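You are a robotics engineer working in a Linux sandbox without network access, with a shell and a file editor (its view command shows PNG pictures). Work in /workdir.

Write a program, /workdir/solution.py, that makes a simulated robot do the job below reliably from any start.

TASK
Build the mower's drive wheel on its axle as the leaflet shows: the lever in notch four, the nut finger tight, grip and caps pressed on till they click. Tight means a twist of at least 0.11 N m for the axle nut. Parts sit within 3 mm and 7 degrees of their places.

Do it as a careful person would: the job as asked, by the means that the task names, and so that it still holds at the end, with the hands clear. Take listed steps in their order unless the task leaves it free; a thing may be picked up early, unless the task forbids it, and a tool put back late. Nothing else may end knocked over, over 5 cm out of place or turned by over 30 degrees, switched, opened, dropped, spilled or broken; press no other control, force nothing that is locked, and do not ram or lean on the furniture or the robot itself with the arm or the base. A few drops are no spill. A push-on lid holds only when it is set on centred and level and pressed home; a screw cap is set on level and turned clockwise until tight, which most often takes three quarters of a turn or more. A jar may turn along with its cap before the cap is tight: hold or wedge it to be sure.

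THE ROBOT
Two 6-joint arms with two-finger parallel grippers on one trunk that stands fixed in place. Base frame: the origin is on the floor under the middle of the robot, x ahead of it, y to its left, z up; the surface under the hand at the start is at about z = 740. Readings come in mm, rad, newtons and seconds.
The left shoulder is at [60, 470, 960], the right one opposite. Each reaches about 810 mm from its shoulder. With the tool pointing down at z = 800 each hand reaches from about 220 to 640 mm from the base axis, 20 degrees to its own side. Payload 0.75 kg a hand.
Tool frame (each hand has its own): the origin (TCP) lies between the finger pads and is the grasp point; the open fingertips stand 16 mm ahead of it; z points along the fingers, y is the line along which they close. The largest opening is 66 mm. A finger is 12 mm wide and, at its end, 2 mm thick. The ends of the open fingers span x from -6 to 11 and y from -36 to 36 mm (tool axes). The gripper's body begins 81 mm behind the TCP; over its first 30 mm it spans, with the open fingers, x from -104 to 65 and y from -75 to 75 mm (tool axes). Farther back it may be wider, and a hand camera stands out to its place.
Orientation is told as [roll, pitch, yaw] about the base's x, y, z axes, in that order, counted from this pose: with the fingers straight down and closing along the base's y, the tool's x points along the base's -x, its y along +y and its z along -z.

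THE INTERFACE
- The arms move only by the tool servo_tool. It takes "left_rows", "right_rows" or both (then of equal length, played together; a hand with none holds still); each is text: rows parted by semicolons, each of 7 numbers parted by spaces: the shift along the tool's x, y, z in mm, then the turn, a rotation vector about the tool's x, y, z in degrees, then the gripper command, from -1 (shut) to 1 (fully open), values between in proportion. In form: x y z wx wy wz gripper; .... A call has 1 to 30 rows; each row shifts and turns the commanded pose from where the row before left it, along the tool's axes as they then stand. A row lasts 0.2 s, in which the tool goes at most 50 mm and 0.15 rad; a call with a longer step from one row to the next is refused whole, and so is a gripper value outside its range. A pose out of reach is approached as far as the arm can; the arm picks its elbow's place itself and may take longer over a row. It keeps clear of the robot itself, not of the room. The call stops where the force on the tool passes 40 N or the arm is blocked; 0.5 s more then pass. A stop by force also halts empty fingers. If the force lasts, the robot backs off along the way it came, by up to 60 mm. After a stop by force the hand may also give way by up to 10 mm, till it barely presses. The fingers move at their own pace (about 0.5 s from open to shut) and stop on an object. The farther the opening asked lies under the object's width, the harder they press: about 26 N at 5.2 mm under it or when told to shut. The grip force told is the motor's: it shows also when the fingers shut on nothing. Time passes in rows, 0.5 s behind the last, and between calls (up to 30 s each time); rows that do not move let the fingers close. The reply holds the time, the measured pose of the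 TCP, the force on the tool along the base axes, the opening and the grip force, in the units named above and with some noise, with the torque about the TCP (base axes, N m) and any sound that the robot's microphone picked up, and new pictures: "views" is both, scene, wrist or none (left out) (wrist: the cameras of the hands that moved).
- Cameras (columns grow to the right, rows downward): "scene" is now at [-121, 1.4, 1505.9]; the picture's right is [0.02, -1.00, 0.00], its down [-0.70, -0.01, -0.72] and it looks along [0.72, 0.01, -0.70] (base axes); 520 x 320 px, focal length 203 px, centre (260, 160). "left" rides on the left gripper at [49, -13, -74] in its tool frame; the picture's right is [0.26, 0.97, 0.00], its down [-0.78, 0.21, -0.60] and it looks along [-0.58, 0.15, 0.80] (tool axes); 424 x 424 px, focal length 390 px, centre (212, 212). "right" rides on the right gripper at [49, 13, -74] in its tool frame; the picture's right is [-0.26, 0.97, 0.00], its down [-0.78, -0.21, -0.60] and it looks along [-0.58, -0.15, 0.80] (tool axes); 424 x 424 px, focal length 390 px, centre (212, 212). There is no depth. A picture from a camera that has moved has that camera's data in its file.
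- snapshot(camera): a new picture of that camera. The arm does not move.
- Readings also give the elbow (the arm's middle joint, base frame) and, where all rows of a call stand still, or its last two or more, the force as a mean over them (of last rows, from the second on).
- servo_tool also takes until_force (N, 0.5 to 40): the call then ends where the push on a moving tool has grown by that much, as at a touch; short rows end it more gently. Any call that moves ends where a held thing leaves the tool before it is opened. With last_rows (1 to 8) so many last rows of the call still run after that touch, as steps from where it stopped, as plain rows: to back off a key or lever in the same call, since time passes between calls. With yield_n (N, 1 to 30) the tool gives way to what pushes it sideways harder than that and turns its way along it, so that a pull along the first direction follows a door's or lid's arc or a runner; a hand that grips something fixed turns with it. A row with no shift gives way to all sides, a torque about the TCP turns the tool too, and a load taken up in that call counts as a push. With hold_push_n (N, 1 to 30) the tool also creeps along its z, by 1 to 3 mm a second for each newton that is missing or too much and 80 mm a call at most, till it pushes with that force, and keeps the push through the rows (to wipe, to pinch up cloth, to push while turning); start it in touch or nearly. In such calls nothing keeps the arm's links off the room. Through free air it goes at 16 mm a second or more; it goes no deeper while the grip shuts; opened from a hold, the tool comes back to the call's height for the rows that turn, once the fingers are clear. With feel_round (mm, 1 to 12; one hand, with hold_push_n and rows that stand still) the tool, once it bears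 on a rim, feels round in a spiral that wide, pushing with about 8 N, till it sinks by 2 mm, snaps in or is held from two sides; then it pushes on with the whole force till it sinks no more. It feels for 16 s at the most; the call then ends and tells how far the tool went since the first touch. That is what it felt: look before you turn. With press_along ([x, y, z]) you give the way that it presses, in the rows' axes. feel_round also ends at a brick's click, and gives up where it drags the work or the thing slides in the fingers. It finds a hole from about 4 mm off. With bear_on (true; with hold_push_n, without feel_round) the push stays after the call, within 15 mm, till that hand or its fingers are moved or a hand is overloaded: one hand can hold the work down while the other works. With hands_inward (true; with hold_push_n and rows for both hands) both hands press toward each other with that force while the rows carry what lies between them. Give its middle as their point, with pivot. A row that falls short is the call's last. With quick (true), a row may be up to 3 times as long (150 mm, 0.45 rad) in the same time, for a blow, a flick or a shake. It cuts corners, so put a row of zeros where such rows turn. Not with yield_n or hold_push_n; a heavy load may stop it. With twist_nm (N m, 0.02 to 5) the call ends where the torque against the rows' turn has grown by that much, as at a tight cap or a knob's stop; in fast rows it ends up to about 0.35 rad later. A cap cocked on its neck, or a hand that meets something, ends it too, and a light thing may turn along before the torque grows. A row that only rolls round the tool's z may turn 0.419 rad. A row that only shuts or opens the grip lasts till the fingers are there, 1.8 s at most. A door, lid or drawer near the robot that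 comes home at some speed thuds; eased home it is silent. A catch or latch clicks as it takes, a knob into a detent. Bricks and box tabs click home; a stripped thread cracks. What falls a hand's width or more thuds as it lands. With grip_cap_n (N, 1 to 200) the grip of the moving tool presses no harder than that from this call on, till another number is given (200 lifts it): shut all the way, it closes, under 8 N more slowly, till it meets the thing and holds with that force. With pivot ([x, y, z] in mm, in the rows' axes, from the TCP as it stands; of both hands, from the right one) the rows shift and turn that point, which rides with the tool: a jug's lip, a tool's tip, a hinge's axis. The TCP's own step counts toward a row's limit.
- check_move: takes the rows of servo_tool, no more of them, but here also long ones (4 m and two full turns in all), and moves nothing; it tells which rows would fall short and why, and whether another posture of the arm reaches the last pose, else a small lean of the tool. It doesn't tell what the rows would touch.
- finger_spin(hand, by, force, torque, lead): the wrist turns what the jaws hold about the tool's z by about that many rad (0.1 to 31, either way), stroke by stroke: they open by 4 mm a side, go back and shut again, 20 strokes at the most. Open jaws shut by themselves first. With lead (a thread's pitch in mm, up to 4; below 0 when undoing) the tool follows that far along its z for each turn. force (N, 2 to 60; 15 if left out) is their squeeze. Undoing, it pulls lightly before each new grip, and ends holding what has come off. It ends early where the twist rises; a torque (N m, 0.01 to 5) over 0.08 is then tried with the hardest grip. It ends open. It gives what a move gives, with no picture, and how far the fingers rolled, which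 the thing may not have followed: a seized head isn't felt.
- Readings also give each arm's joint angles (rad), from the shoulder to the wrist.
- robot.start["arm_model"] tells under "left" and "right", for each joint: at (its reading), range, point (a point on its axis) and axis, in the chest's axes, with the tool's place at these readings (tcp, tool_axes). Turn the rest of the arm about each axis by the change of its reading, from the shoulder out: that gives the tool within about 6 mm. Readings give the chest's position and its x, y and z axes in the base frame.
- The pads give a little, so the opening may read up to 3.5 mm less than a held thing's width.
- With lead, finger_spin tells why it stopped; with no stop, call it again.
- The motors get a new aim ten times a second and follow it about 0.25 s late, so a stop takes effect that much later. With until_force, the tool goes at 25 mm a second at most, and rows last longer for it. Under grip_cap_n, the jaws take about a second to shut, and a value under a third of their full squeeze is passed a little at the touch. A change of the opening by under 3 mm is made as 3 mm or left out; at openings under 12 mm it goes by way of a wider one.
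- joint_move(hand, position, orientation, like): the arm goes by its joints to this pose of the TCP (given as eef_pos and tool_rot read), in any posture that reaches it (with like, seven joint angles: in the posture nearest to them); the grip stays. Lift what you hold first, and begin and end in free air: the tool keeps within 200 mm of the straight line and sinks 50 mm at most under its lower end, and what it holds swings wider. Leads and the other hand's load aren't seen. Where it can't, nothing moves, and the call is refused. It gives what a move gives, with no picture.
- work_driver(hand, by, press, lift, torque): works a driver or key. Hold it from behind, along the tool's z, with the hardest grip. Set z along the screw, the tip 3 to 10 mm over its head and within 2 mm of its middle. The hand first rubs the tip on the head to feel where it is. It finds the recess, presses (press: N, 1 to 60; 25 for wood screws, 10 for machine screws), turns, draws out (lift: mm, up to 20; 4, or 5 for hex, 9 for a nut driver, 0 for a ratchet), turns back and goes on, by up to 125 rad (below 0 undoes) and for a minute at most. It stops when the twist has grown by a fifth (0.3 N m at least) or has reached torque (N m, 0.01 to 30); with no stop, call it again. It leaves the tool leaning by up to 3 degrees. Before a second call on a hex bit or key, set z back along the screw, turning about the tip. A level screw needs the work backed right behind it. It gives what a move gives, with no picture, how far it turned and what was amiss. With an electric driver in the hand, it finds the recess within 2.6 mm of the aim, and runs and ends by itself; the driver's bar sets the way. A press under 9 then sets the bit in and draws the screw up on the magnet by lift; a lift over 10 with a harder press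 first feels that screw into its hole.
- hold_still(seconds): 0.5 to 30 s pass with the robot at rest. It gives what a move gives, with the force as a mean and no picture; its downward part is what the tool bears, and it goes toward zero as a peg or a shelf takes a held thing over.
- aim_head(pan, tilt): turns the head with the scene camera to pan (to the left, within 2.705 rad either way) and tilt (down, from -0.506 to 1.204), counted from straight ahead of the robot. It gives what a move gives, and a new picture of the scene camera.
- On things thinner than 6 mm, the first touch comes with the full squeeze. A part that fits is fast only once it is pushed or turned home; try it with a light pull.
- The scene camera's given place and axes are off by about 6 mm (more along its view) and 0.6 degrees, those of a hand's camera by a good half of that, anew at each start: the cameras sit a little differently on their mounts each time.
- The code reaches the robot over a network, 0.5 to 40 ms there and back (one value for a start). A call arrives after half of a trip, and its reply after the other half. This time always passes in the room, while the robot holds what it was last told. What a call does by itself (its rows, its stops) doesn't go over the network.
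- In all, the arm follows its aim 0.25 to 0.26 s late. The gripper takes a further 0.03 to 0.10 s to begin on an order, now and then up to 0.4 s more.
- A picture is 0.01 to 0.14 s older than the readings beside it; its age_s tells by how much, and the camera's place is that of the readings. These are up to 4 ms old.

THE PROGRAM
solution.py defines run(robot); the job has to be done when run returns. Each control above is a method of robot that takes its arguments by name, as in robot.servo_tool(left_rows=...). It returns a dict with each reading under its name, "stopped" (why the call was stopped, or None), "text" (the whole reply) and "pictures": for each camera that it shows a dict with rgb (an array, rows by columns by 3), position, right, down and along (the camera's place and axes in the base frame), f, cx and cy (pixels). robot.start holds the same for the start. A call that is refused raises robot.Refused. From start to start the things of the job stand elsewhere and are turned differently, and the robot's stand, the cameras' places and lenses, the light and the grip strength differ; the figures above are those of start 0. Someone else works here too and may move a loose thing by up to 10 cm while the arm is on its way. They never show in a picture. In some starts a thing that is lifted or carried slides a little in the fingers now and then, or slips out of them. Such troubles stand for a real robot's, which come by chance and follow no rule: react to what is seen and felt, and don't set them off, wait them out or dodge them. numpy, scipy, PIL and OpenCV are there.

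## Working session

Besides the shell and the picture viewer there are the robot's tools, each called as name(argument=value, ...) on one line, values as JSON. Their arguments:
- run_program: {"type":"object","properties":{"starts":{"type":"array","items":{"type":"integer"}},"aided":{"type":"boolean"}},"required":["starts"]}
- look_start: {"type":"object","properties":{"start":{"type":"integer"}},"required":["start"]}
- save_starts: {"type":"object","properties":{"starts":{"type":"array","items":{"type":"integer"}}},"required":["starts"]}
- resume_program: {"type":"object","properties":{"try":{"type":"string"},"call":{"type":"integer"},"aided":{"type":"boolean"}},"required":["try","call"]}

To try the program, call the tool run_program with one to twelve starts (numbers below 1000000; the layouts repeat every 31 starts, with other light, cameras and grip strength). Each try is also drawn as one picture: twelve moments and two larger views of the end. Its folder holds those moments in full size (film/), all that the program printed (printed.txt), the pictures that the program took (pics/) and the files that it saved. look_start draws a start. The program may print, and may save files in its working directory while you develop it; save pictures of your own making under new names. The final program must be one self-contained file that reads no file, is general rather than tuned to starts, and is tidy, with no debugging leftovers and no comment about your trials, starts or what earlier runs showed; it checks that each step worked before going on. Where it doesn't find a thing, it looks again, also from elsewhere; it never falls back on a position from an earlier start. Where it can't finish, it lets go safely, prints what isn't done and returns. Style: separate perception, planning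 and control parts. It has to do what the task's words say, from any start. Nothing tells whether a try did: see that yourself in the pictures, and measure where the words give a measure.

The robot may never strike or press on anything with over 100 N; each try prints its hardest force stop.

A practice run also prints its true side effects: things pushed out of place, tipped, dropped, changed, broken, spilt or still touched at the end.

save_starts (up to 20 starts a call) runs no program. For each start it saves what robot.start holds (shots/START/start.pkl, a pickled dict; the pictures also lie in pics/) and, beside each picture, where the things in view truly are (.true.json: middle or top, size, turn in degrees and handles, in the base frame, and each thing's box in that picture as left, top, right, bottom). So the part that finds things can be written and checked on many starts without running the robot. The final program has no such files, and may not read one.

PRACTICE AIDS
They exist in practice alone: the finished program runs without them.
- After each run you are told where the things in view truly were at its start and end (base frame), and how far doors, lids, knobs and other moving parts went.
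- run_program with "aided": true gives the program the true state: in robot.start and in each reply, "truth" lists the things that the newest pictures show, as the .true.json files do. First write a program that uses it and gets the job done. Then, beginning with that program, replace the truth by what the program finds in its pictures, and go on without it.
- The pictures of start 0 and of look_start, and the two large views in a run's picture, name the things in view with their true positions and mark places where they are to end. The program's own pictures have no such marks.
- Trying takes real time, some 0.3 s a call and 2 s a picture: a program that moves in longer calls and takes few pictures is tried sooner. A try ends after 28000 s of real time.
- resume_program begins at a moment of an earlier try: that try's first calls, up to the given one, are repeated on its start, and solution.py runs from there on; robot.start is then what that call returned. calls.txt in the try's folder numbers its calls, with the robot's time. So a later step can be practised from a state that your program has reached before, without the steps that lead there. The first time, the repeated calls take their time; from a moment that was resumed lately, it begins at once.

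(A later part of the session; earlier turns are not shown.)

View /workdir/runs/053_start253/film.png

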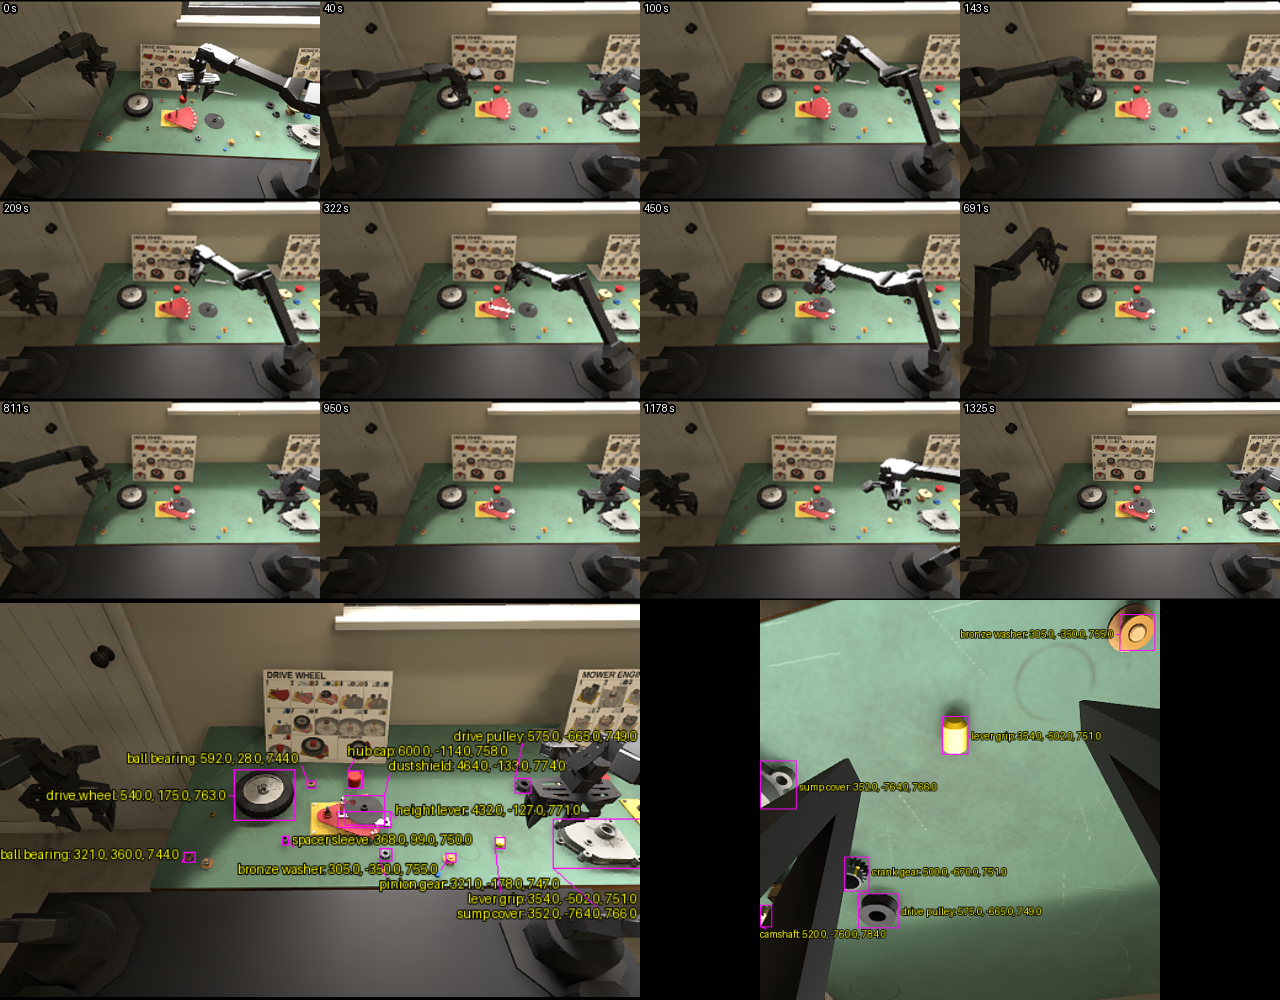

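```bash
cd /workdir && cat src/30_find.py
```

```text
# ====================================================================== perception: finding things

FAINT, DOUBTFUL, SURE = 0.33, 0.45, 0.62


def chroma(rgb):
    """Red and blue against green, which shadows leave nearly unchanged."""
    logs = np.log(rgb.astype(np.float32) + 4)
    return logs[..., (0, 2)] - logs[..., 1:2]


def spot_fixture(view):
    """The fixture's rough pose in a picture of the scene camera, by its red plate; None if it doesn't show."""
    cell, half = 4.0, 36
    x, y = np.meshgrid(np.arange(120, 850, cell), np.arange(-600, 600, cell))
    red = sample(chroma(view.rgb), view.project(np.stack([x, y, np.full_like(x, TABLE + PLATE_TOP)], -1)))[..., 0]
    red = np.clip((red - np.median(red) - 0.1) / 0.25, 0, 1).astype(np.float32)
    foot, best = np.array(FOOT), (0.5, None)
    for angle in np.radians(np.arange(0, 360, 4)):
        plate, below = np.zeros((2, 2 * half + 1, 2 * half + 1), np.uint8)
        for mask, outline in ((plate, PLATE), (below, foot)):
            cv2.fillPoly(mask, [np.round(outline @ turn_z(angle)[:2, :2].T / cell + half).astype(np.int32)], 1)
        around = cv2.dilate(plate | below, np.ones((7, 7), np.uint8)) - (plate | below)
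        score = cv2.filter2D(red, -1, plate / plate.sum() - around / around.sum())
        at = np.unravel_index(np.argmax(score), score.shape)
        if score[at] > best[0]:
            best = score[at], pose([x[at], y[at], TABLE], turn_z(angle))
    return best[1]


def spot_board(view, fixture):
    """The pose of the leaflet's board behind the fixture, by its outline; None if it doesn't show."""
    sides = [line_samples(a, b, 15) for a, b in zip(BOARD, np.roll(BOARD, -1, 0))]
    points, tangents = (np.vstack(column) for column in zip(*sides))
    x, y = grid(np.arange(-200, 201, 5), np.arange(150, 351, 5))
    best = FAINT, None
    for turn in np.radians(np.arange(-21, 22, 1.5)):
        poses = fixture @ pose(np.c_[x, y, 0 * x], turn_z(turn))
        middle = poses[len(poses) // 2]
        ways = direction_bins(view.normals(carry(middle, points), tangents @ middle[:3, :3].T))
        u, v = np.moveaxis(np.clip(view.project(carry(poses, points)), 0, view.size - 1).astype(int), -1, 0)
        scores = view.edge_maps[ways, v, u].mean(1)
        if scores.max() > best[0]:
            best = scores.max(), poses[np.argmax(scores)]
    note("  board", best[0])  #D
    return best[1]


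def fit_fixture(view, T, reach):
    """The fixture's pose in a hand's picture, where it shows up to `reach` pixels from T."""
    fits = []
    for angle in (0, -0.07, 0.07) if reach > 30 else (0,):
        start = seek(view, FIXTURE, nudged(T, np.r_[0, 0, 0, 0, 0, angle]), reach)
        fits.append(fit_edges(view, FIXTURE, start, weights(10, 10, 10, 0.05, 0.05, 0.05),
                              reaches=(9, 6, 4, 3, 2, 1.5)))
    return max(fits, key=lambda fit: fit.support)


class Overhead:
    """A hand's picture laid flat as if seen from straight above, in cells of 1 mm, to search it for outlines."""

    SPAN, BORDER, UNSEEN = 460, 150, 25

    def __init__(self, view, taken):
        self.view, self.taken, self.levels, self.rooms = view, taken, {}, {}
        corner = view.on_level(view.centre, TABLE)[:2] - self.SPAN / 2
        x, y = np.meshgrid(*(start + np.arange(self.SPAN) for start in corner))
        self.cells = np.stack([x, y, np.full_like(x, TABLE)], -1)

    def maps(self, level):
        """The edge maps of the plane at this height, from 0 to 255."""
        if level not in self.levels:
            pixels = self.view.project(self.cells + level * UP)
            maps = (255 * edge_maps(sample(self.view.tone, pixels))).astype(np.uint8)
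            maps[:, sample(self.view.openness, pixels) < 5] = self.UNSEEN
            self.levels[level] = np.pad(maps, ((0, 0), (self.BORDER,) * 2, (self.BORDER,) * 2),
                                        constant_values=self.UNSEEN)
        return self.levels[level]

    def room(self, floor):
        if floor not in self.rooms:
            self.rooms[floor] = has_room(self.cells[2::4, 2::4], floor, self.taken).repeat(2, 0).repeat(2, 1)
        return self.rooms[floor]

    def match(self, cells, levels, ways):
        total = np.zeros((self.SPAN // 2,) * 2, np.uint16)
        for (x, y), level, way in zip(cells + self.BORDER, levels, ways):
            total += self.maps(level)[way, y:y + self.SPAN:2, x:x + self.SPAN:2]
        return total / np.float32(255 * len(ways))

    def places(self, rest, count, least=0.22):
        """The poses at which the picture matches the part's outline best."""
        room, found = self.room(rest.floor), []
        if not room.any():
            return found
        turns, outlines = outlines_of(rest)
        scores = [self.match(*outline) for outline in outlines]
        score, best = np.max(scores, axis=0) * room, np.argmax(scores, axis=0)
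        while len(found) < count and score.max() > least:
            y, x = np.unravel_index(np.argmax(score), score.shape)
            found.append(pose(self.cells[2 * y, 2 * x], turn_z(turns[best[y, x]])))
            cv2.circle(score, (int(x), int(y)), int(rest.kind.radius), 0, -1)
        return found


@cache
def outlines_of(rest):
    """A part's distinct turns, and its outline from above in each: cells, their heights, their normals' directions."""
    eye, on_its_side = np.array([0.1, 0, 5000]), abs(rest.frame[2, 2]) < 0.5
    points, tangents = rest.shape.edges(np.eye(4), eye, 1.0)
    shown = np.isinf(rest.shape.hit(np.eye(4), points, unit(eye - points))) & (abs(tangents[:, 2]) < 0.8)
    shown &= points[:, 2] > rest.floor + 7 if on_its_side else abs(points[:, 2] - rest.level) < 4.5
    thin = np.flatnonzero(shown)[::1 + shown.sum() // 90]
    points, normals = points[thin], np.cross(tangents[thin], UP)
    levels = 4 * np.round((points[:, 2] if on_its_side else np.full(len(thin), rest.level)) / 4)
    arc_step = 9.0 if rest.kind.wide else 3.0
    count = max(1, math.ceil(rest.period * np.linalg.norm(points[:, :2], axis=1).max() / arc_step))
    turns = np.arange(count) * rest.period / count
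    return turns, [(np.round(points @ R.T)[:, :2].astype(int), levels, direction_bins(normals @ R.T))
                   for R in turn_z(turns)]


def table_tint(view):
    tints = chroma(view.rgb[::4, ::4])[view.openness[::4, ::4] > 3]
    green = tints[(tints[:, 0] < -0.06) & (tints[:, 1] < 0.05)]
    return np.median(green, axis=0) if len(green) > 300 else np.array([-0.35, -0.18])


def shows_table(view, points):
    """Which points show the table's green, and which of them are in the open at all."""
    pixels = view.project(points)
    tint = chroma(sample(view.rgb, pixels)) - table_tint(view)
    in_open = sample(view.openness, pixels) > 4
    return in_open & (abs(tint) < (0.16, 0.2)).all(-1), in_open


@lru_cache(4)
def blobs_of(view):
    """The outlines of the patches that stand out whole from the table's colour."""
    tint = chroma(cv2.GaussianBlur(view.rgb, (0, 0), 0.8)) - table_tint(view)
    mask = (np.linalg.norm(tint / (0.16, 0.2), axis=-1) > 1.2) & (view.openness > 1)
    mask = cv2.morphologyEx(mask.astype(np.uint8), cv2.MORPH_OPEN, np.ones((3, 3), np.uint8))
    outlines = [line[:, 0] for line in cv2.findContours(mask, cv2.RETR_LIST, cv2.CHAIN_APPROX_NONE)[0]]
    return [cv2.convexHull(line.astype(np.float32) + 0.5)[:, 0] for line in outlines
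            if cv2.contourArea(line, True) < -40 and view.openness[line[:, 1], line[:, 0]].min() > 3]


def silhouette(view, rest, T):
    return cv2.convexHull(view.project(carry(T, rest.shape.edges(T, view.eye, 3.0)[0])).astype(np.float32))[:, 0]


def centroid(outline):
    moments = cv2.moments(outline)
    return np.array([moments["m10"], moments["m01"]]) / moments["m00"]


def overlap(one, other):
    """The share of two convex outlines' area that they have in common."""
    common = cv2.intersectConvexConvex(one, other)[0]
    return common / (cv2.contourArea(one) + cv2.contourArea(other) - common)


def blob_places(view, rest, taken):
    """The poses at which a small part's silhouette is most like one of the patches on the table."""
    found, turns = [], np.arange(0, rest.period + 0.01, 0.1)
    for blob in blobs_of(view):
        middle = view.on_level(centroid(blob), TABLE + rest.bulk[0].top / 2)
        size = math.sqrt(cv2.contourArea(blob)) * norm(middle - view.eye) / view.focal
        if not 0.5 < size / rest.kind.radius < 3.5 or not has_room(middle * (1, 1, 0) + TABLE * UP, 0, taken):
            continue
        poses, likeness = pose((*middle[:2], TABLE), turn_z(turns)), []
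        for T in poses:
            T[:3, 3] += middle - view.on_level(centroid(silhouette(view, rest, T)), middle[2])
            likeness.append(overlap(silhouette(view, rest, T), blob))
        likeness = np.array(likeness)
        found += list(poses[(likeness >= np.maximum(np.roll(likeness, 1), np.roll(likeness, -1)))
                            & (likeness > max(0.6, likeness.max() - 0.1))])
    return found


def covered_colours(view, kind, T, bodies=()):
    """The colours of some of the pixels that a part would cover."""
    pixels = np.clip(view.project(carry(T, kind.shape.edges(T, view.eye, 3.0)[0])), 0, view.size)
    pixels = np.transpose(grid(*np.linspace(pixels.min(0), pixels.max(0), 24).T))
    rays = view.rays(pixels)
    depth = kind.shape.hit(T, view.eye, rays)
    shown = np.isfinite(depth) & (sample(view.openness, pixels) > 2)
    for shape, place in bodies:
        shown &= shape.hit(place, view.eye, rays) > depth - 1
    return sample(view.rgb, pixels)[shown]


def off_colour(view, kind, T):
    """How far the colour of the pixels that a part would cover is from the part's."""
    colours = covered_colours(view, kind, T)
    if len(colours) < 10:
        return 1.0
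    tint = chroma(colours.mean(0)) - table_tint(view)
    least, most = np.reshape(kind.tint, (2, 2)).T
    return norm(tint - np.clip(tint, least, most))


def seal_evidence(view, kind, T, bodies):
    """Rings on one axle have much the same edges; but a bearing shows its red seal, and the steel washer hides it."""
    telling = kind is BEARING or kind is STEEL_WASHER and T[2, 3] < TABLE + SHOULDER + 2.5
    colours = covered_colours(view, kind, T, bodies) if telling else []
    if len(colours) < 10:
        return 0.0
    red = np.mean(chroma(colours)[:, 0] - table_tint(view)[0] > 0.7)
    return np.interp(red, (0.03, 0.18), (-0.3, 0)) if kind is BEARING else np.interp(red, (0.08, 0.2), (0.1, -0.2))


def wrong_way_round(view, kind, T):
    """How plainly a small cap shows the mouth of its bore where its closed top ought to be."""
    if not kind.mouth or T[:3, 2] @ unit(view.eye - T[:3, 3]) < 0.65:
        return 0.0
    mouth = Shape(Turned([(kind.mouth, kind.height), (0, kind.height)]))
    return max(0.0, fit_edges(view, mouth, T, weights(1, 1, 1, 0.02, 0.02, 0.02), reaches=(6, 3, 1.5)).support - 0.3)


def turned_to_hole(view, T):
    """The shield at T, turned to where the picture shows its outer hole; None if that doesn't show."""
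    turns = np.radians(np.arange(0, 360, 1.5))
    poses = T @ pose(R=turn_z(turns))
    points, tangents = circle_samples(np.array([SHAFT_X, 0, 2]), 10.45, 2.7)
    points, tangents = carry(poses, points), tangents @ np.swapaxes(poses[:, :3, :3], 1, 2)
    u, v = np.moveaxis(np.clip(view.project(points), 0, view.size - 1).astype(int), -1, 0)
    match = (view.edge_maps[direction_bins(view.normals(points, tangents)), v, u] * (view.openness[v, u] > 2)).mean(1)
    best = np.argmax(match)
    rival = match[abs(wrap(turns - turns[best])) > 0.3].max()
    note("    hole", round(match[best], 2), round(rival, 2), round(57.3 * wrap(turns[best])))  #D
    return poses[best] if match[best] > max(0.2, 1.6 * rival) else None


def green_around(view, rest, T):
    """The share of a part's near surroundings that shows the table."""
    points = carry(T, footprint(rest.bulk, 9, 8.0))
    points = points[np.min([bulk.placed(T).gaps(points) for bulk in rest.bulk], axis=0) > 5]
    green, in_open = shows_table(view, points[view.unhidden(points, [(rest.shape, T)])])
    return (green.sum() + 2) / (in_open.sum() + 2)


@dataclass(eq=False)
class Find:
    """A part as one picture shows it."""
    rest: Rest
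    view: HandView
    fit: Fit
    score: float = 0.0

    def is_like(self, other):
        return other.rest is self.rest and norm((other.fit.pose - self.fit.pose)[:3, 3]) < 10

    @property
    def bulk(self):
        return [bulk.placed(self.fit.pose) for bulk in self.rest.bulk]


def examine(view, rest, T, reach=5, bodies=(), least_share=0.7):
    """How well a picture bears out a part lying within `reach` pixels of T."""
    seen, top = (carry(place, rest.level * UP) for place in (seek(view, rest.shape, T, reach, bodies, stride=1), T))
    start = shifted(T, view.on_level(view.project(seen), top[2]) - top)
    refine = partial(fit_edges, view, rest.shape, prior=weights(3, 3, 1, 0.01, 0.01, 0.15), bodies=bodies,
                     reaches=(5, 3, 2, 1.5) if rest.kind.wide else (2.5, 1.5))
    fit = refine(start)
    if fit.support < FAINT:
        return Find(rest, view, fit)
    turned = turned_to_hole(view, fit.pose) if rest.kind is SHIELD else fit.pose
    if rest.kind is SHIELD and turned is not None:
        fit = refine(turned)
    score = (min(fit.support, fit.weakest + 0.2) - off_colour(view, rest.kind, fit.pose @ rest.frame)
             - wrong_way_round(view, rest.kind, fit.pose @ rest.frame)
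             - 0.5 * max(0, least_share - share_in_sight(view, rest.shape, fit.pose, bodies))
             - (0.05 + 0.07 * rest.lying if rest.floor else 0.5 * max(0, 0.5 - green_around(view, rest, fit.pose))))
    if rest.lying and not rest.floor:
        likeness = max((overlap(silhouette(view, rest, fit.pose), blob) for blob in blobs_of(view)), default=0)
        score += np.interp(likeness, (0.65, 0.85), (0, 0.25)) * np.interp(score, (0.3, 0.7), (1, 0))
    return Find(rest, view, fit, score if turned is not None else min(score, DOUBTFUL + 0.06))


def has_room(places, floor, taken):
    """Which places of the table keep off the room already taken; on a higher floor, something must bear them."""
    def gaps(bulks, height):
        return reduce(np.minimum, (bulk.gaps(places + height * UP) for bulk in bulks),
                      np.full(places.shape[:-1], np.inf))

    if not floor:
        return gaps(taken, 0) > 4
    return (gaps([bulk for bulk in taken if abs(bulk.top - TABLE - floor) < 3], 0) < 0) & (gaps(taken, floor + 9) > 4)


class Search:
    """What the pictures show of some wanted kinds of part, outside the room already taken."""

    def __init__(self, wanted, rests, taken):
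        self.wanted, self.rests, self.taken = wanted, rests, taken
        self.finds, self.checks = [], []

    def scan(self, view):
        overhead = Overhead(view, self.taken)
        finds = [examine(view, rest, T) for rest in self.rests
                 for T in overhead.places(rest, 2 if rest.kind.wide else 5)]
        finds += [examine(view, rest, T, 2) for rest in self.rests
                  if rest.lying and not rest.floor and not rest.kind.wide for T in blob_places(view, rest, self.taken)]
        self.finds += [find for find in finds if find.score > DOUBTFUL]

    def check(self, find, view):
        """Puts a find to the test of a close view."""
        closer = examine(view, find.rest, find.fit.pose, 14, least_share=0.3)
        note("  closer", find.rest.kind.name, find.rest.frame[2, 2:].round(), find.fit.pose[:2, 3], round(find.score, 2), round(closer.score, 2))  #D
        show(view, [(find.rest.shape, closer.fit.pose)])  #D
        self.checks.append((find, closer.score))
        if closer.score > FAINT + 0.05:
            self.finds.append(closer)

    def verdicts(self, find):
        return [score for checked, score in self.checks if find.is_like(checked)]

    def standing(self, find):
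        return np.mean([find.score, *self.verdicts(find)])

    def best(self):
        """The best finds that keep off each other, at most one for each part that is wanted."""
        chosen, wanted, taken = [], list(self.wanted), list(self.taken)
        for find in sorted(self.finds, key=lambda find: -self.standing(find) - 0.15 * find.rest.kind.wide):
            if (find.rest.kind in wanted and self.standing(find) > DOUBTFUL - 0.03
                    and has_room(find.fit.pose[:3, 3], find.rest.floor, taken)):
                chosen.append(find)
                wanted.remove(find.rest.kind)
                taken += find.bulk
        return chosen
```

```bash
cd /workdir && cat src/35_bench.py src/60_scout.py
```

```text
# ====================================================================== perception: what is where

class Part:
    """A loose part."""

    def __init__(self, rest, T):
        self.kind, self.rest = rest.kind, rest
        self.mark = Mark(pose((*T[:2, 3], TABLE), turn_z(heading(T))))
        self.failed_grasps = []

    @property
    def pose(self):
        return self.mark.pose @ self.rest.frame

    @property
    def middle(self):
        return carry(self.mark.pose, self.rest.middle)

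    @property
    def bulk(self):
        return [bulk.placed(self.mark.pose) for bulk in self.rest.bulk]


class Bench:
    """The fixture with what is built on it, the loose parts, and the stretch of table known to be there.

    `built` holds, for each step whose part is on its shaft, that part's pose in the fixture's frame.
    `vain_looks` holds the places at which a hand, about to take a part, did not see it, with that hand's side and axes.
    """

    CELL = 20.0

    def __init__(self, gauges, fixture, board):
        self.survey = Survey(gauges)
        self.fixture = Mark(fixture, weights(15, 15, 0.1, 0.0005, 0.0005, 0.1))
        self.board = board
        self.parts, self.stands, self.built, self.vain_looks = [], [], {}, []
        x, y = grid(np.arange(-210, 351, self.CELL), np.arange(-520, 521, self.CELL))
        cells = fixture[:3, 3] + np.c_[x, y, 0 * x]
        self.cells = cells[(np.min([bulk.gaps(cells) for bulk in self.obstacles()], axis=0) > 0) & (cells[:, 0] < 780)]
        self.is_table = np.zeros(len(self.cells), bool)

    def obstacles(self, *without):
        """The room that everything takes, but for some parts or steps.

        The board was seen by the scene camera alone, and is as far off as the fixture was in that picture.
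        """
        frame = self.fixture.pose
        board = shifted(self.board, (frame - self.fixture.expected)[:3, 3])
        bulks = OWN_STAND + [BOARD_BULK.placed(board)] + [bulk.placed(frame) for bulk in FIXTURE_BULK + OFF_LIMITS]
        bulks += [bulk.placed(frame @ T) for step, T in self.built.items() if step not in without
                  for bulk in step.kind.bulk]
        return bulks + [bulk for part in self.parts + self.stands if part not in without for bulk in part.bulk]

    def assembly(self, *without):
        """The built parts as bodies that may hide something."""
        return [(step.kind.shape, self.fixture.pose @ T) for step, T in self.built.items() if step not in without]

    def bodies(self, without=None):
        return [(FIXTURE, self.fixture.pose), *self.assembly(without),
                *((part.rest.shape, part.mark.pose) for part in self.parts if part is not without
                  and part.kind.height > 30)]

    def missing(self):
        kinds = [step.kind for step in STEPS if step not in self.built]
        for part in self.parts:
            if part.kind in kinds:
                kinds.remove(part.kind)
        return kinds

    def step_for(self, kind):
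        return next(step for step in STEPS if step.kind is kind and step not in self.built)

    def seat(self, step):
        """A step's seat in the fixture's frame; the grip goes where the lever has truly come to lie."""
        if step.kind is GRIP and STEPS[0] in self.built:
            return pose((*carry(self.built[STEPS[0]], (LEVER_POST, 0, 0))[:2], step.seat[2, 3]))
        return step.seat

    def sight_fixture(self, view, at_work, in_hand=()):
        """The fixture's pose as this picture has it; once the wheel is home and hides it, the wheel tells."""
        wheel = [step for step in self.built if step.kind is WHEEL and step is not at_work]
        shape = Shape(*FIXTURE.solids, *(Placed(WHEEL.shape, self.built[step]) for step in wheel))
        fit = fit_edges(view, shape, self.fixture.pose, weights(0.5, 0.5, 0.3, 0.002, 0.002, 0.003),
                        bodies=[*self.assembly(*wheel), *in_hand])
        note("  fixture", round(fit.support, 2), fit.count, offset(fit.pose, self.fixture.pose) * (1, 1, 1, 57, 57, 57))  #D
        return fit.pose if fit.support > 0.5 and fit.count > 60 else self.fixture.pose

    def note_table(self, view):
        self.is_table |= shows_table(view, self.cells)[0] & in_good_sight(view.camera, view, self.cells)

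    def note(self, part, find):
        self.survey.add(find.view, part.mark, find.fit, min(80, 2 * part.kind.radius))

    def admit(self, find, others=()):
        part = Part(find.rest, find.fit.pose)
        part.failed_grasps = [(side, axes) for place, side, axes in self.vain_looks if norm(place - part.middle) < 8]
        self.parts.append(part)
        for other in {find, *others}:
            gap = offset(other.fit.pose, find.fit.pose)
            if other.rest is find.rest and norm(gap[:3]) < 5 and (abs(gap[5]) < 0.1 or not find.rest.period):
                self.note(part, other)
        self.is_table |= np.min([bulk.gaps(self.cells) for bulk in part.bulk], axis=0) < self.CELL
        return part

    def remove(self, part, taken=False):
        self.parts.remove(part)
        if part.rest.stays and taken:
            self.stands.append(part)

    def confirm(self, part, view, reach=8):
        """Whether the picture shows the part where and how it was; if so, the picture refines its place."""
        look = partial(examine, view, part.rest, reach=reach, bodies=self.bodies(part), least_share=0.2)
        find, end_for_end = look(part.mark.pose), part.mark.pose @ pose(R=turn_z(math.pi))
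        note('  confirm', round(find.fit.support, 2), round(find.score, 2), offset(find.fit.pose, part.mark.pose)[:3])  #D
        show(view, [(part.rest.shape, find.fit.pose)])  #D
        moved = offset(find.fit.pose, part.mark.pose)
        if find.score < np.interp(norm(moved[:3]), (2, 4), (FAINT, DOUBTFUL + 0.05)):
            return False
        if part.kind.keyed and abs(moved[5]) > 0.2:
            return False
        if part.rest.lying and part.kind.mouth and look(end_for_end).score > find.score + 0.07:
            return False
        self.note(part, find)
        self.survey.solve()
        return True


def in_good_sight(camera, view, cells):
    """Which cells of the table a camera at this pose shows well, if its fingers stand as in `view`."""
    local = carry(inverse(camera), cells)
    depth, away = np.maximum(local[:, 2], 1), np.linalg.norm(local, axis=1)
    open_by = sample(view.openness, local[:, :2] / depth[:, None] * view.focal + view.centre)
    return (open_by > 18 * view.focal / depth) & (away < 430) & (camera[2, 3] - TABLE > 0.64 * away)


def fit_held(view, kind, expected, bodies=()):
    """The pose of a part in the fingers; it may have slid, or tipped about the line on which they close."""
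    frame = block_diag(*[view.tool[:3, :3]] * 2)
    prior = frame @ weights(1.2, 0.6, 1.2, 0.015, 0.03, 0.015) @ frame.T
    pivot = view.tool @ pose((3, 0, 14))
    own_turn = np.r_[0, 0, 0, expected[:3, 2]]
    if kind.period and kind is not NUT:
        prior -= 0.98 * np.outer(prior @ own_turn, prior @ own_turn) / (own_turn @ prior @ own_turn)
    best = fit_edges(view, kind.shape, expected, prior, bodies=bodies, reaches=(8, 5, 3, 2, 1.5))
    for enough, tips in ((SURE, [0, -8, 8, -18, 18, -30, 30]), (DOUBTFUL, [-42, 42, -54, 54, -66, 66, -80, 80])):
        for tip in np.radians(tips if best.support < enough else []):
            start = seek(view, kind.shape, pivot @ pose(R=turn_y(tip)) @ inverse(pivot) @ expected, 30, bodies)
            fit = fit_edges(view, kind.shape, start, prior / 9, bodies=bodies)
            if fit.support > best.support + 0.04:
                best = fit
    return best


def fit_built(view, kind, seat, highest, bodies):
    """The pose of a part that is on its shaft, anywhere from its seat up to `highest` above it, level or cocked."""
    turns = np.arange(4) * kind.period / 4 if kind.period and not kind.keyed else [0.0]
    rises, best = np.arange(0, highest + 1, 2.0), Fit(seat)
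    level = [[shifted(seat, rise * UP) @ pose(R=turn_z(turn)) for turn in turns] for rise in rises]
    middle = pose(kind.height * UP * (0.9 if kind is WHEEL else 0.5))
    angles = [0.11] if kind.wide else [0.25] + [0.8] * kind.flat
    tilts = [middle @ pose(R=rotation((*axis, 0))) @ inverse(middle)
             for angle in angles for axis in arc(angle, 0, 315, 8)]
    cocked = [[shifted(seat, rise * UP) @ tilt for tilt in tilts] for rise in rises[1::2]]
    for groups, spread, handicap in ((level, 0.4, 0), (cocked, 1.2, 0.07)):
        prior = weights(spread, spread, 3, 0.06, 0.06, 0.1)
        for starts in groups:
            if best.support > SURE + 0.08 - handicap:
                break
            for start in starts:
                fit = fit_edges(view, kind.shape, start, prior, bodies=bodies,
                                reaches=(9, 6, 3, 1.5) if kind.wide and handicap else (4, 2.5, 1.5))
                support = min(fit.support, fit.weakest + 0.25) - handicap if handicap else fit.support
                if support > best.support + 0.02:
                    best = replace(fit, support=support)
    return best


def fit_nut(view, T, bodies):
    """The pose of the nut, level on its thread at about T and turned any way."""
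    fits = [fit_edges(view, NUT.shape, T @ pose(R=turn_z(turn)), weights(0.5, 0.5, 0.8, 0.003, 0.003, 0.2),
                      bodies=bodies) for turn in (0, FLAT / 3, -FLAT / 3)]
    return max(fits, key=lambda fit: fit.support)


# ====================================================================== control: looking round

class Scout:
    """Moves the cameras to find the fixture and the parts, and keeps the arms off each other."""

    def __init__(self, rig):
        self.rig, self.bench, self.busy = rig, None, None
        self.surveyed = False

    def obstacles(self, without=None):
        """Till the table has been searched, any spot of it may hold something as high as the axle."""
        unknown = [] if self.surveyed else [Block(oblong(0, 900, -900, 900), TABLE + AXLE_TOP)]
        return unknown + (self.bench.obstacles(without) if self.bench else [])

    def travel(self, arm, goal, load=np.zeros((0, 3)), picture=False):
        arm.state_aim()
        points, room = hand_points(arm.opening, arm.width)
        way = route(arm.linkage, arm.joints, goal, np.vstack([points, load]), np.r_[room, np.full(len(load), 3.0)],
                    self.obstacles(), step=30 if len(load) else 40)
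        if not arm.follow(way, picture=picture):
            raise Trouble(f"the {arm.side} arm was stopped on its way: {arm.stop}")

    def park(self, arm):
        self.travel(arm, arm.linkage.joints(pose(arm.linkage.shoulder + (200, 0, 10), tool_axes(0))))
        self.busy = None

    def use(self, side):
        """The arm of that side, with the other one out of its way."""
        if self.busy not in (None, side):
            self.park(self.rig.arms[self.busy])
        self.busy = side
        return self.rig.arms.get(side)

    def look_from(self, side, q):
        arm = self.use(side)
        if arm.opening < OPENING and clearance(arm.tool[None], *hand_points(OPENING), self.obstacles())[0] < 3:
            self.travel(arm, q)
        arm.opening = OPENING
        self.travel(arm, q, picture=True)
        return arm.view()

    def look_at(self, target, slant=0.7, other_than=()):
        """A close view of a point, about `slant` off plumb, from none of the places given."""
        options = []
        for side, arm in self.rig.arms.items():
            q, slants, distances = viewpoints(arm.gauge, target, (150, 185, 220), self.obstacles())
            costs = (3 * abs(slants - slant) + distances / 150 + 0.5 * strain(q) + (side != self.busy)
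                     + abs((q - arm.joints) * JOINT_ARMS).max(1) / 400 * (side == self.busy))
            for eye in other_than:
                costs += 3 * (np.linalg.norm((arm.linkage.tool(q) @ arm.gauge.mount)[:, :3, 3] - eye, axis=1) < 110)
            options += [(costs.min(), side, q[np.argmin(costs)])] if len(q) else []
        if not options:
            raise Trouble("no camera can be brought to look at the work")
        return self.look_from(*min(options, key=lambda option: option[0])[1:])

    def inspect(self, step, least):
        """Notes how a step's part sits on its shaft, or that no picture bears it out there by more than `least`.

        Returns the pictures that it took.
        """
        bench, kind, views = self.bench, step.kind, []
        seat, best = bench.seat(step), (least, None)
        bench.built.setdefault(step, seat)
        spot = (95, 0, LEVER_THICKNESS) if kind is LEVER else (0, 0, kind.height)
        for _ in range(3):
            view = self.look_at(carry(bench.fixture.pose @ seat, spot), other_than=[view.eye for view in views])
            views.append(view)
            fixture, bodies = bench.sight_fixture(view, step), bench.bodies(step)
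            fit = fit_built(view, kind, fixture @ seat, step.depth + 2, bodies)
            score = fit.support + seal_evidence(view, kind, fit.pose, bodies)
            note("  built", kind.name, round(fit.support, 2), round(score, 2), fit.count, offset(fit.pose, fixture @ seat) * (1, 1, 1, 57, 57, 57))  #D
            show(view, [(kind.shape, fit.pose), (FIXTURE, fixture)])  #D
            truth(self.rig, kind.name)  #D
            keep('built', view, step, fixture @ seat, bench, self.rig)  #D
            if score > best[0]:
                best = score, inverse(fixture) @ fit.pose
            if best[0] > SURE:
                break
        if best[1] is None:
            del bench.built[step]
        else:
            bench.built[step] = best[1]
        return views

    def find_fixture(self):
        for arm in self.rig.arms.values():
            arm.sync()
            self.park(arm)
        for pan, tilt in ((0, 0.85), (0.3, 0.7), (-0.3, 0.7), (0, 1.05)):
            view = View(self.rig.call("aim_head", pan=pan, tilt=tilt)["pictures"]["scene"])
            fixture = spot_fixture(view)
            board = None if fixture is None else spot_board(view, fixture)
            if board is not None:
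                self.bench = Bench([arm.gauge for arm in self.rig.arms.values()], fixture, board)
                return
        raise Trouble("the fixture with the axle and the leaflet are nowhere to be seen")

    def calibrate(self, side):
        """Learns an arm's errors from pictures of the fixture, taken in postures that differ widely."""
        gauge, bench, views = self.rig.arms[side].gauge, self.bench, []
        middle = carry(bench.fixture.pose, (15, 0, 30))
        q, slant, distance = viewpoints(gauge, middle, (240, 280, 320), self.obstacles())
        first = q[np.argmin(slant + 0.2 * strain(q) + 0.3 * abs(q[:, 5]) - distance / 100)]
        for count in (8, 5):
            for posture in spread_out(q[slant < max(0.95, slant.min() + 0.3)], first, count):
                view = self.look_from(side, posture)
                fit = fit_fixture(view, bench.fixture.pose, 90 if not views else 45 if len(views) < 4 else 16)
                note("  fixture", side, round(fit.support, 2), offset(fit.pose, bench.fixture.pose)[:3])  #D
                if fit.support > 0.55:
                    bench.survey.add(view, bench.fixture, fit, 200)
                    bench.survey.solve()
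                    views.append(view)
            if len(views) >= 7:
                return views
            first = q[np.argmin(slant + 0.5 * abs(abs(q[:, 5]) - 0.8))]
        raise Trouble(f"the {side} hand's camera does not make out the fixture")

    def look_closer(self, search, find):
        eyes = [other.view.eye for other in search.finds if find.is_like(other)]
        try:
            view = self.look_at(carry(find.fit.pose, find.rest.middle), 0.6 if search.verdicts(find) else 0.3, eyes)
        except Trouble:
            view = find.view
            search.checks.append((find, 0.0))
        else:
            search.check(find, view)
        return view

    def hunt(self, views=(), near=None):
        """Searches the table for the parts that are not located.

        For parts that have been lost, it begins at `near`. These may lie in any way, so each gets two close views.
        """
        bench, wanted, lost = self.bench, self.bench.missing(), near is not None
        rests = ways_to_lie(wanted) if lost else [rest for rest in LAID_OUT if rest.kind in wanted]
        search = Search(wanted, rests, bench.obstacles())
        worth = 1 / (1 + (np.linalg.norm(bench.cells - near, axis=1) / 70) ** 4) if lost else np.ones(len(bench.cells))
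        plan = SearchPlan([arm.gauge for arm in self.rig.arms.values()], bench.cells, worth, self.obstacles())
        views, chosen = list(views), []
        for _ in range(70):
            doubtful = [find for find in chosen
                        if (lost or search.standing(find) < SURE) and len(search.verdicts(find)) < 2]
            if len(chosen) == len(wanted) and not doubtful:
                break
            if views:
                view = views.pop()
                view.place()
                if not lost and plan.gain(view) < 0.02 * worth.sum():
                    continue
            elif doubtful and (len(chosen) == len(wanted) or plan.round):
                view = self.look_closer(search, doubtful[0])
            else:
                choice = plan.next_view(self.busy, self.rig.arms[self.busy or "left"].joints)
                if choice is None:
                    break
                view = self.look_from(*choice)
            plan.tick_off(view)
            bench.note_table(view)
            search.scan(view)
            chosen = search.best()
            note("  hunt", len(chosen), "of", len(wanted), "left", plan.left())  #D
        if lost: note("  rivals", sorted({(round(search.standing(f), 2), round(f.score, 2), int(round(f.rest.frame[2, 2])), f.rest.floor, *f.fit.pose[:2, 3].round().tolist()) for f in search.finds}, reverse=True)[:12])  #D
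        for find in chosen:
            part = bench.admit(find, search.finds)
            note("  found", part.kind.name, round(find.score, 2), part.rest.frame[2, 2:].round(), part.middle, round(math.degrees(heading(part.mark.pose))))  #D
        bench.survey.solve(3)
        self.surveyed = True
```

```bash
cd /workdir && sed -n 1,221p src/14_things.py
```

```text
# ====================================================================== the things of the job

# The fixture's frame: origin on the table under the axle, x toward the middle notch.
PLATE_TOP, PEG_TOP, SHAFT_STEP, SHAFT_TOP, SHOULDER, AXLE_TOP, SHAFT_X = 18.0, 27.1, 51.6, 57.6, 80.0, 95.2, -42.0
PLATE = np.vstack([arc(119.8, -33.7, 33.7, 9), arc(14.0, 42.2, 114.5, 6, (78.4, 71.0)),
                   arc(25.9, 114.5, 245.5, 13, (-48.1, 0)), arc(14.0, -114.5, -42.2, 6, (78.4, -71.0))])
FOOT = oblong(-91.9, 52.2, -61.9, 61.9)
PEGS = arc(107.9, -40, 40, 6)
FIXTURE = Shape(
    Slab(PLATE, 14.5, PLATE_TOP), Slab(FOOT, 0, 5.7, underside=False),
    *(Turned([(4.95, PLATE_TOP), (4.95, 24.7), (3.4, PEG_TOP), (0, PEG_TOP)], peg) for peg in PEGS),
    Turned([(6.2, PLATE_TOP), (6.2, 78.7), (4.9, SHOULDER), (4.9, 93.5), (3.65, AXLE_TOP), (0, AXLE_TOP)]),
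    Turned([(5.9, PLATE_TOP), (5.9, 50.2), (4.4, SHAFT_STEP), (4.4, 56.4), (3.5, SHAFT_TOP), (0, SHAFT_TOP)],
           (SHAFT_X, 0), faint=(0,)),
    Turned([(13.7, PLATE_TOP), (13.7, 25.5), (10.5, 25.5), (10.5, PLATE_TOP)], (SHAFT_X, 0), faint=(3,)))
FIXTURE_BULK = [Block(PLATE, PLATE_TOP), Block(FOOT, 10), Round(6.3, AXLE_TOP), Round(6, SHAFT_TOP, (SHAFT_X, 0)),
                Round(13.8, 25.5, (SHAFT_X, 0)), *(Round(5, PEG_TOP, peg) for peg in PEGS)]
# Far to the sides the table is not searched, so anything may stand there.
OFF_LIMITS = [Block(oblong(560, 1200, -250, 450), 90), Block(oblong(-1200, -560, -250, 450), 90)]
# The leaflet's board leans back from the middle of its lower edge.
BOARD = np.array([(-210, 0, 0), (210, 0, 0), (210, 152, 266), (-210, 152, 266)], float)
BOARD_BULK = Block(oblong(-222, 222, -21, 205), 270, [(0, -0.868, 0.496, -18)])
OWN_STAND = [Block(oblong(-300, 187, -650, 650), 836), Round(65, 1020, (60, 470)), Round(65, 1020, (60, -470))]

OPENING = 66.0
# Cross sections of a finger in the tool's frame: z, the span of x, and the span of y outside the opening.
FINGER = ((16.3, -1.9, 8.2, 0, 1.8), (-40, -21.6, 19.6, 5.2, 25.7), (-50, -25, 23.5, 6, 27), (-62, -25, 23.5, 7, 27))


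def finger_shape(opening):
    return Shape(*(Wedge([(x, side * (opening / 2 + y), z) for z, x0, x1, y0, y1 in FINGER
                          for x in (x0, x1) for y in (y0, y1)]) for side in (-1, 1)))


@dataclass(eq=False)
class Kind:
    """A kind of part. Its frame has the origin in the middle of its underside as built in, and z along its bore."""
    name: str
    shape: Shape
    radius: float
    height: float
    level: float              # the height of the edges that show best from above
    tint: tuple               # least and most red, least and most blue, against the table's colour
    width: float              # across the place where it is held
    low: float                # how far down the fingertips may come
    at: float = 0.0           # where along x it is held
    sides: int = 0            # from how many sides it can be held; 0 for any
    period: float = 0.0       # the least turn about z after which it looks the same; 0 if it is round
    reversible: bool = False
    mouth: float = 0.0        # the radius of the bore's mouth, where that alone tells a cap's ends apart
    endwise: bool = False     # it is held from end to end
    bulk: list = None

    def __post_init__(self):
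        self.bulk = self.bulk or [Round(self.radius, self.height)]

    @property
    def keyed(self):
        return self.period == TURN

    @property
    def flat(self):
        return self.height < 4

    @property
    def wide(self):
        return self.radius > 50


@dataclass(eq=False)
class Rest:
    """A way for a part to lie on the table: `frame` is its pose above a point of the table."""
    kind: Kind
    frame: np.ndarray
    shape: Shape
    level: float
    period: float
    bulk: list
    stays: bool = False       # the bulk is a stand's, which stays when the part is taken
    floor: float = 0.0        # the height of what it lies on, if that is the work itself

    @property
    def lying(self):
        return bool(self.frame[2, 2] < 0.5)

    @property
    def middle(self):
        return np.r_[self.bulk[len(self.bulk) // 2].at, self.level]


def ring(radius, bore, height, chamfer=0.0):
    top = [(radius, height), (bore, height)]
    if chamfer:
        top = [(radius, height - chamfer), (radius - chamfer, height),
               (bore + chamfer, height), (bore, height - chamfer)]
    return Shape(Turned([(radius, 0), *top, (bore, 0), (radius, 0)], faint=(len(top) + 2,)))


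def teeth(count, flank):
    tooth = np.array([(r, -half) for r, half in flank] + list(flank[::-1]))
    return np.vstack([tooth @ turn_z(TURN * i / count)[:2, :2].T for i in range(count)])


GREY, BRASS = (0.05, 0.45, -0.1, 0.35), (0.2, 0.8, -1.2, -0.2)
LEVER_POST, LEVER_THICKNESS = 133.3, 7.6
LEVER = Kind(
    "height lever",
    Shape(Slab(np.vstack([arc(14.05, 40, 320, 17), arc(9.05, -90, 90, 9, (133.7, 0))]),
               0, LEVER_THICKNESS, [(0, 0, 6.5)]),
          Turned([(4.4, LEVER_THICKNESS), (4.4, 24.9), (3.6, 25.7), (0, 25.7)], (LEVER_POST, 0))),
    143, 26, 7.6, GREY, width=18.1, low=1.0, at=20, sides=2, period=TURN,
    bulk=[Round(14, 7.6), Block(oblong(0, 143, -9, 9), 7.6), Round(4.5, 26, (LEVER_POST, 0))])
LEVER_BY_POST = replace(LEVER, width=8.8, low=11, at=LEVER_POST, sides=0)
BUSHING = Kind("bronze bushing", ring(9.87, 6.17, 15.9, 0.7), 10, 16, 16, BRASS, width=20, low=8.5, reversible=True)
SHIELD = Kind(
    "dust shield",
    Shape(Slab(arc(57.1, 0, 352.5, 48), 0, 2, [(SHAFT_X, 0, 10.45), (0, 0, 6.55)]),
          Turned([(10.65, 2), (10.65, 14.6), (6.55, 14.6), (6.55, 0)], faint=(3,))),
    57, 15, 2, GREY, width=21.5, low=4.5, period=TURN, bulk=[Round(57, 2), Round(10.8, 15)])
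GRIP = Kind(
    "lever grip",
    Shape(Turned([(4.4, 19), (4.4, 1.2), (5.6, 0), (10, 0), (11.05, 1.05), (11.05, 24), (7, 28.2), (0, 28.2)],
                 faint=(0,))),
    11, 28, 26, (0.15, 0.8, -2, -0.1), width=22, low=9, mouth=5.6)
BEARING = Kind(
    "ball bearing",
    Shape(Turned([(13.8, 0), (13.8, 8.5), (11.9, 8.5), (8.85, 8.5), (6.55, 8.5), (6.55, 0), (13.8, 0)], faint=(6,))),
    14, 8.7, 8.5, (0.35, 0.9, -0.1, 0.3), width=28, low=3.5, reversible=True)
BRONZE_WASHER = Kind("bronze washer", ring(11.85, 6.45, 2.9), 12, 3, 3, BRASS, width=24, low=-3.5, reversible=True)
SLEEVE = Kind("spacer sleeve", ring(8.4, 6.45, 19.7), 8.5, 20, 20, (0, 0.33, -0.1, 0.3),
              width=17, low=9, reversible=True)
GEAR = Kind(
    "pinion gear",
    Shape(Slab(teeth(14, [(11.3, 1.3), (13.85, 1.25), (15.6, 0.45)]), 0, 13.9, [(0, 0, 6.2)],
               ridges=teeth(14, [(15.6, 0.45)])[::2])),
    15.7, 14, 14, GREY, width=31, low=4, period=TURN / 14, reversible=True)
PINION_CAP = Kind(
    "pinion cap", Shape(Turned([(4.5, 6), (4.5, 0), (8.5, 0), (8.5, 7.4), (7.85, 8.5), (0, 8.5)], faint=(0,))),
    8.5, 8.4, 8, (-0.6, 0.2, 0.3, 1.2), width=17, low=1.8, mouth=4.5)
WHEEL = Kind(
    "drive wheel",
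    Shape(Turned([(87, 0), (93, 6), (93, 34), (87, 41), (61.5, 41), (58, 41), (58, 33), (18.65, 33), (18.65, 45),
                  (14.1, 45), (14.1, 39), (8.9, 39), (8.9, 0)], faint=(0, 1, 2, 3, 12))),
    94, 46, 41, GREY, width=37.3, low=37, bulk=[Round(94, 42, inner=57), Round(94, 35), Round(18.7, 45.5)])
STEEL_WASHER = Kind("steel washer", ring(10.75, 5.65, 2.25), 11, 2.3, 2, GREY, width=22, low=-4, reversible=True)
NUT = Kind("axle nut", Shape(Slab(arc(9.6, 0, 300, 6), 0, 9.8, [(0, 0, 5.25)])), 9.8, 10, 10, BRASS,
           width=17, low=1.5, sides=6, period=TURN / 6, reversible=True)
HUB_CAP = Kind(
    "hub cap", Shape(Turned([(19, 30), (19, 0), (22.9, 0), (22.9, 33.6), (19.9, 36.7), (0, 36.7)], faint=(0,))),
    23, 37, 35, (0.7, 3, -0.4, 0.5), width=46, low=23)


@cache
def by_ends(kind):
    return replace(kind, width=kind.height, low=kind.height / 2, endwise=True)


def resting(kind, frame, level, period, bulk, floor=0.0):
    return Rest(kind, frame, Shape(*kind.shape.solids, frame=frame), level, period, bulk, floor=floor)


@cache
def upright(kind):
    return resting(kind, np.eye(4), kind.level, kind.period, kind.bulk)


@cache
def upside_down(kind):
    return resting(kind, pose(kind.height * UP, turn_x(math.pi)), kind.height, kind.period, kind.bulk)


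@cache
def on_side(kind):
    """A round part on its side; one with teeth or corners stands on two of them."""
    axis = kind.radius * math.cos(kind.period / 2)
    frame = pose((-kind.height / 2, 0, axis), turn_y(math.pi / 2) @ turn_z(kind.period / 2))
    bulk = [Block(oblong(-kind.height / 2, kind.height / 2, -kind.radius, kind.radius), 2 * axis)]
    return resting(kind, frame, axis + 2, TURN, bulk)


@cache
def lever_on_edge(side):
    frame = pose((0, side * LEVER_THICKNESS / 2, 14), turn_y(0.037) @ turn_x(side * math.pi / 2))
    bulk = [Round(5, 28), Block(oblong(-14, 143, -4, 4), 24), Round(9, 14, (LEVER_POST, -13 * side))]
    return resting(LEVER, frame, 20, TURN, bulk)


def on_stand(kind, neck, peg):
    seat = 14.0
    stand = Turned([(16.9, -seat), (16.9, 3.3 - seat), (neck, 3.3 - seat), (neck, 0), (peg, 0), (peg, 3.7),
                    (peg - 1.05, 5), (0, 5)], faint=(4,))
    frame = pose(seat * UP)
    return Rest(kind, frame, Shape(stand, *kind.shape.solids, frame=frame), seat + kind.height, 0.0,
                [Round(17, 3.5), Round(neck, seat + 5)], stays=True)


LAID_OUT = [upright(kind) for kind in (WHEEL, SHIELD, LEVER, HUB_CAP, BEARING, GEAR, BUSHING, SLEEVE, PINION_CAP, NUT)]
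LAID_OUT += [on_side(GRIP), on_stand(BRONZE_WASHER, 8.1, 5.65), on_stand(STEEL_WASHER, 7.45, 4.7)]


@cache
def raised(rest, floor):
    lift = pose(floor * UP)
    return resting(rest.kind, lift @ rest.frame, rest.level + floor, rest.period,
                   [bulk.placed(lift) for bulk in rest.bulk], floor)


def ways_to_lie(kinds):
    """How parts may lie that have been moved or have fallen: on the table, the plate, the shield or the wheel."""
    kinds = list(dict.fromkeys(kinds))
    small = [kind for kind in kinds if not kind.wide]
    rests = [upright(kind) for kind in kinds] + [on_side(kind) for kind in small]
    rests += [upside_down(kind) for kind in small if not kind.reversible]
    rests += [raised(rest, floor) for rest in rests if not rest.kind.wide for floor in (PLATE_TOP, 28.0, 63.3, 71.3)]
    rests += [lever_on_edge(side) for side in (-1, 1) if LEVER in kinds]
    return rests + [rest for rest in LAID_OUT if rest.stays and rest.kind in kinds]


@dataclass(eq=False)
```

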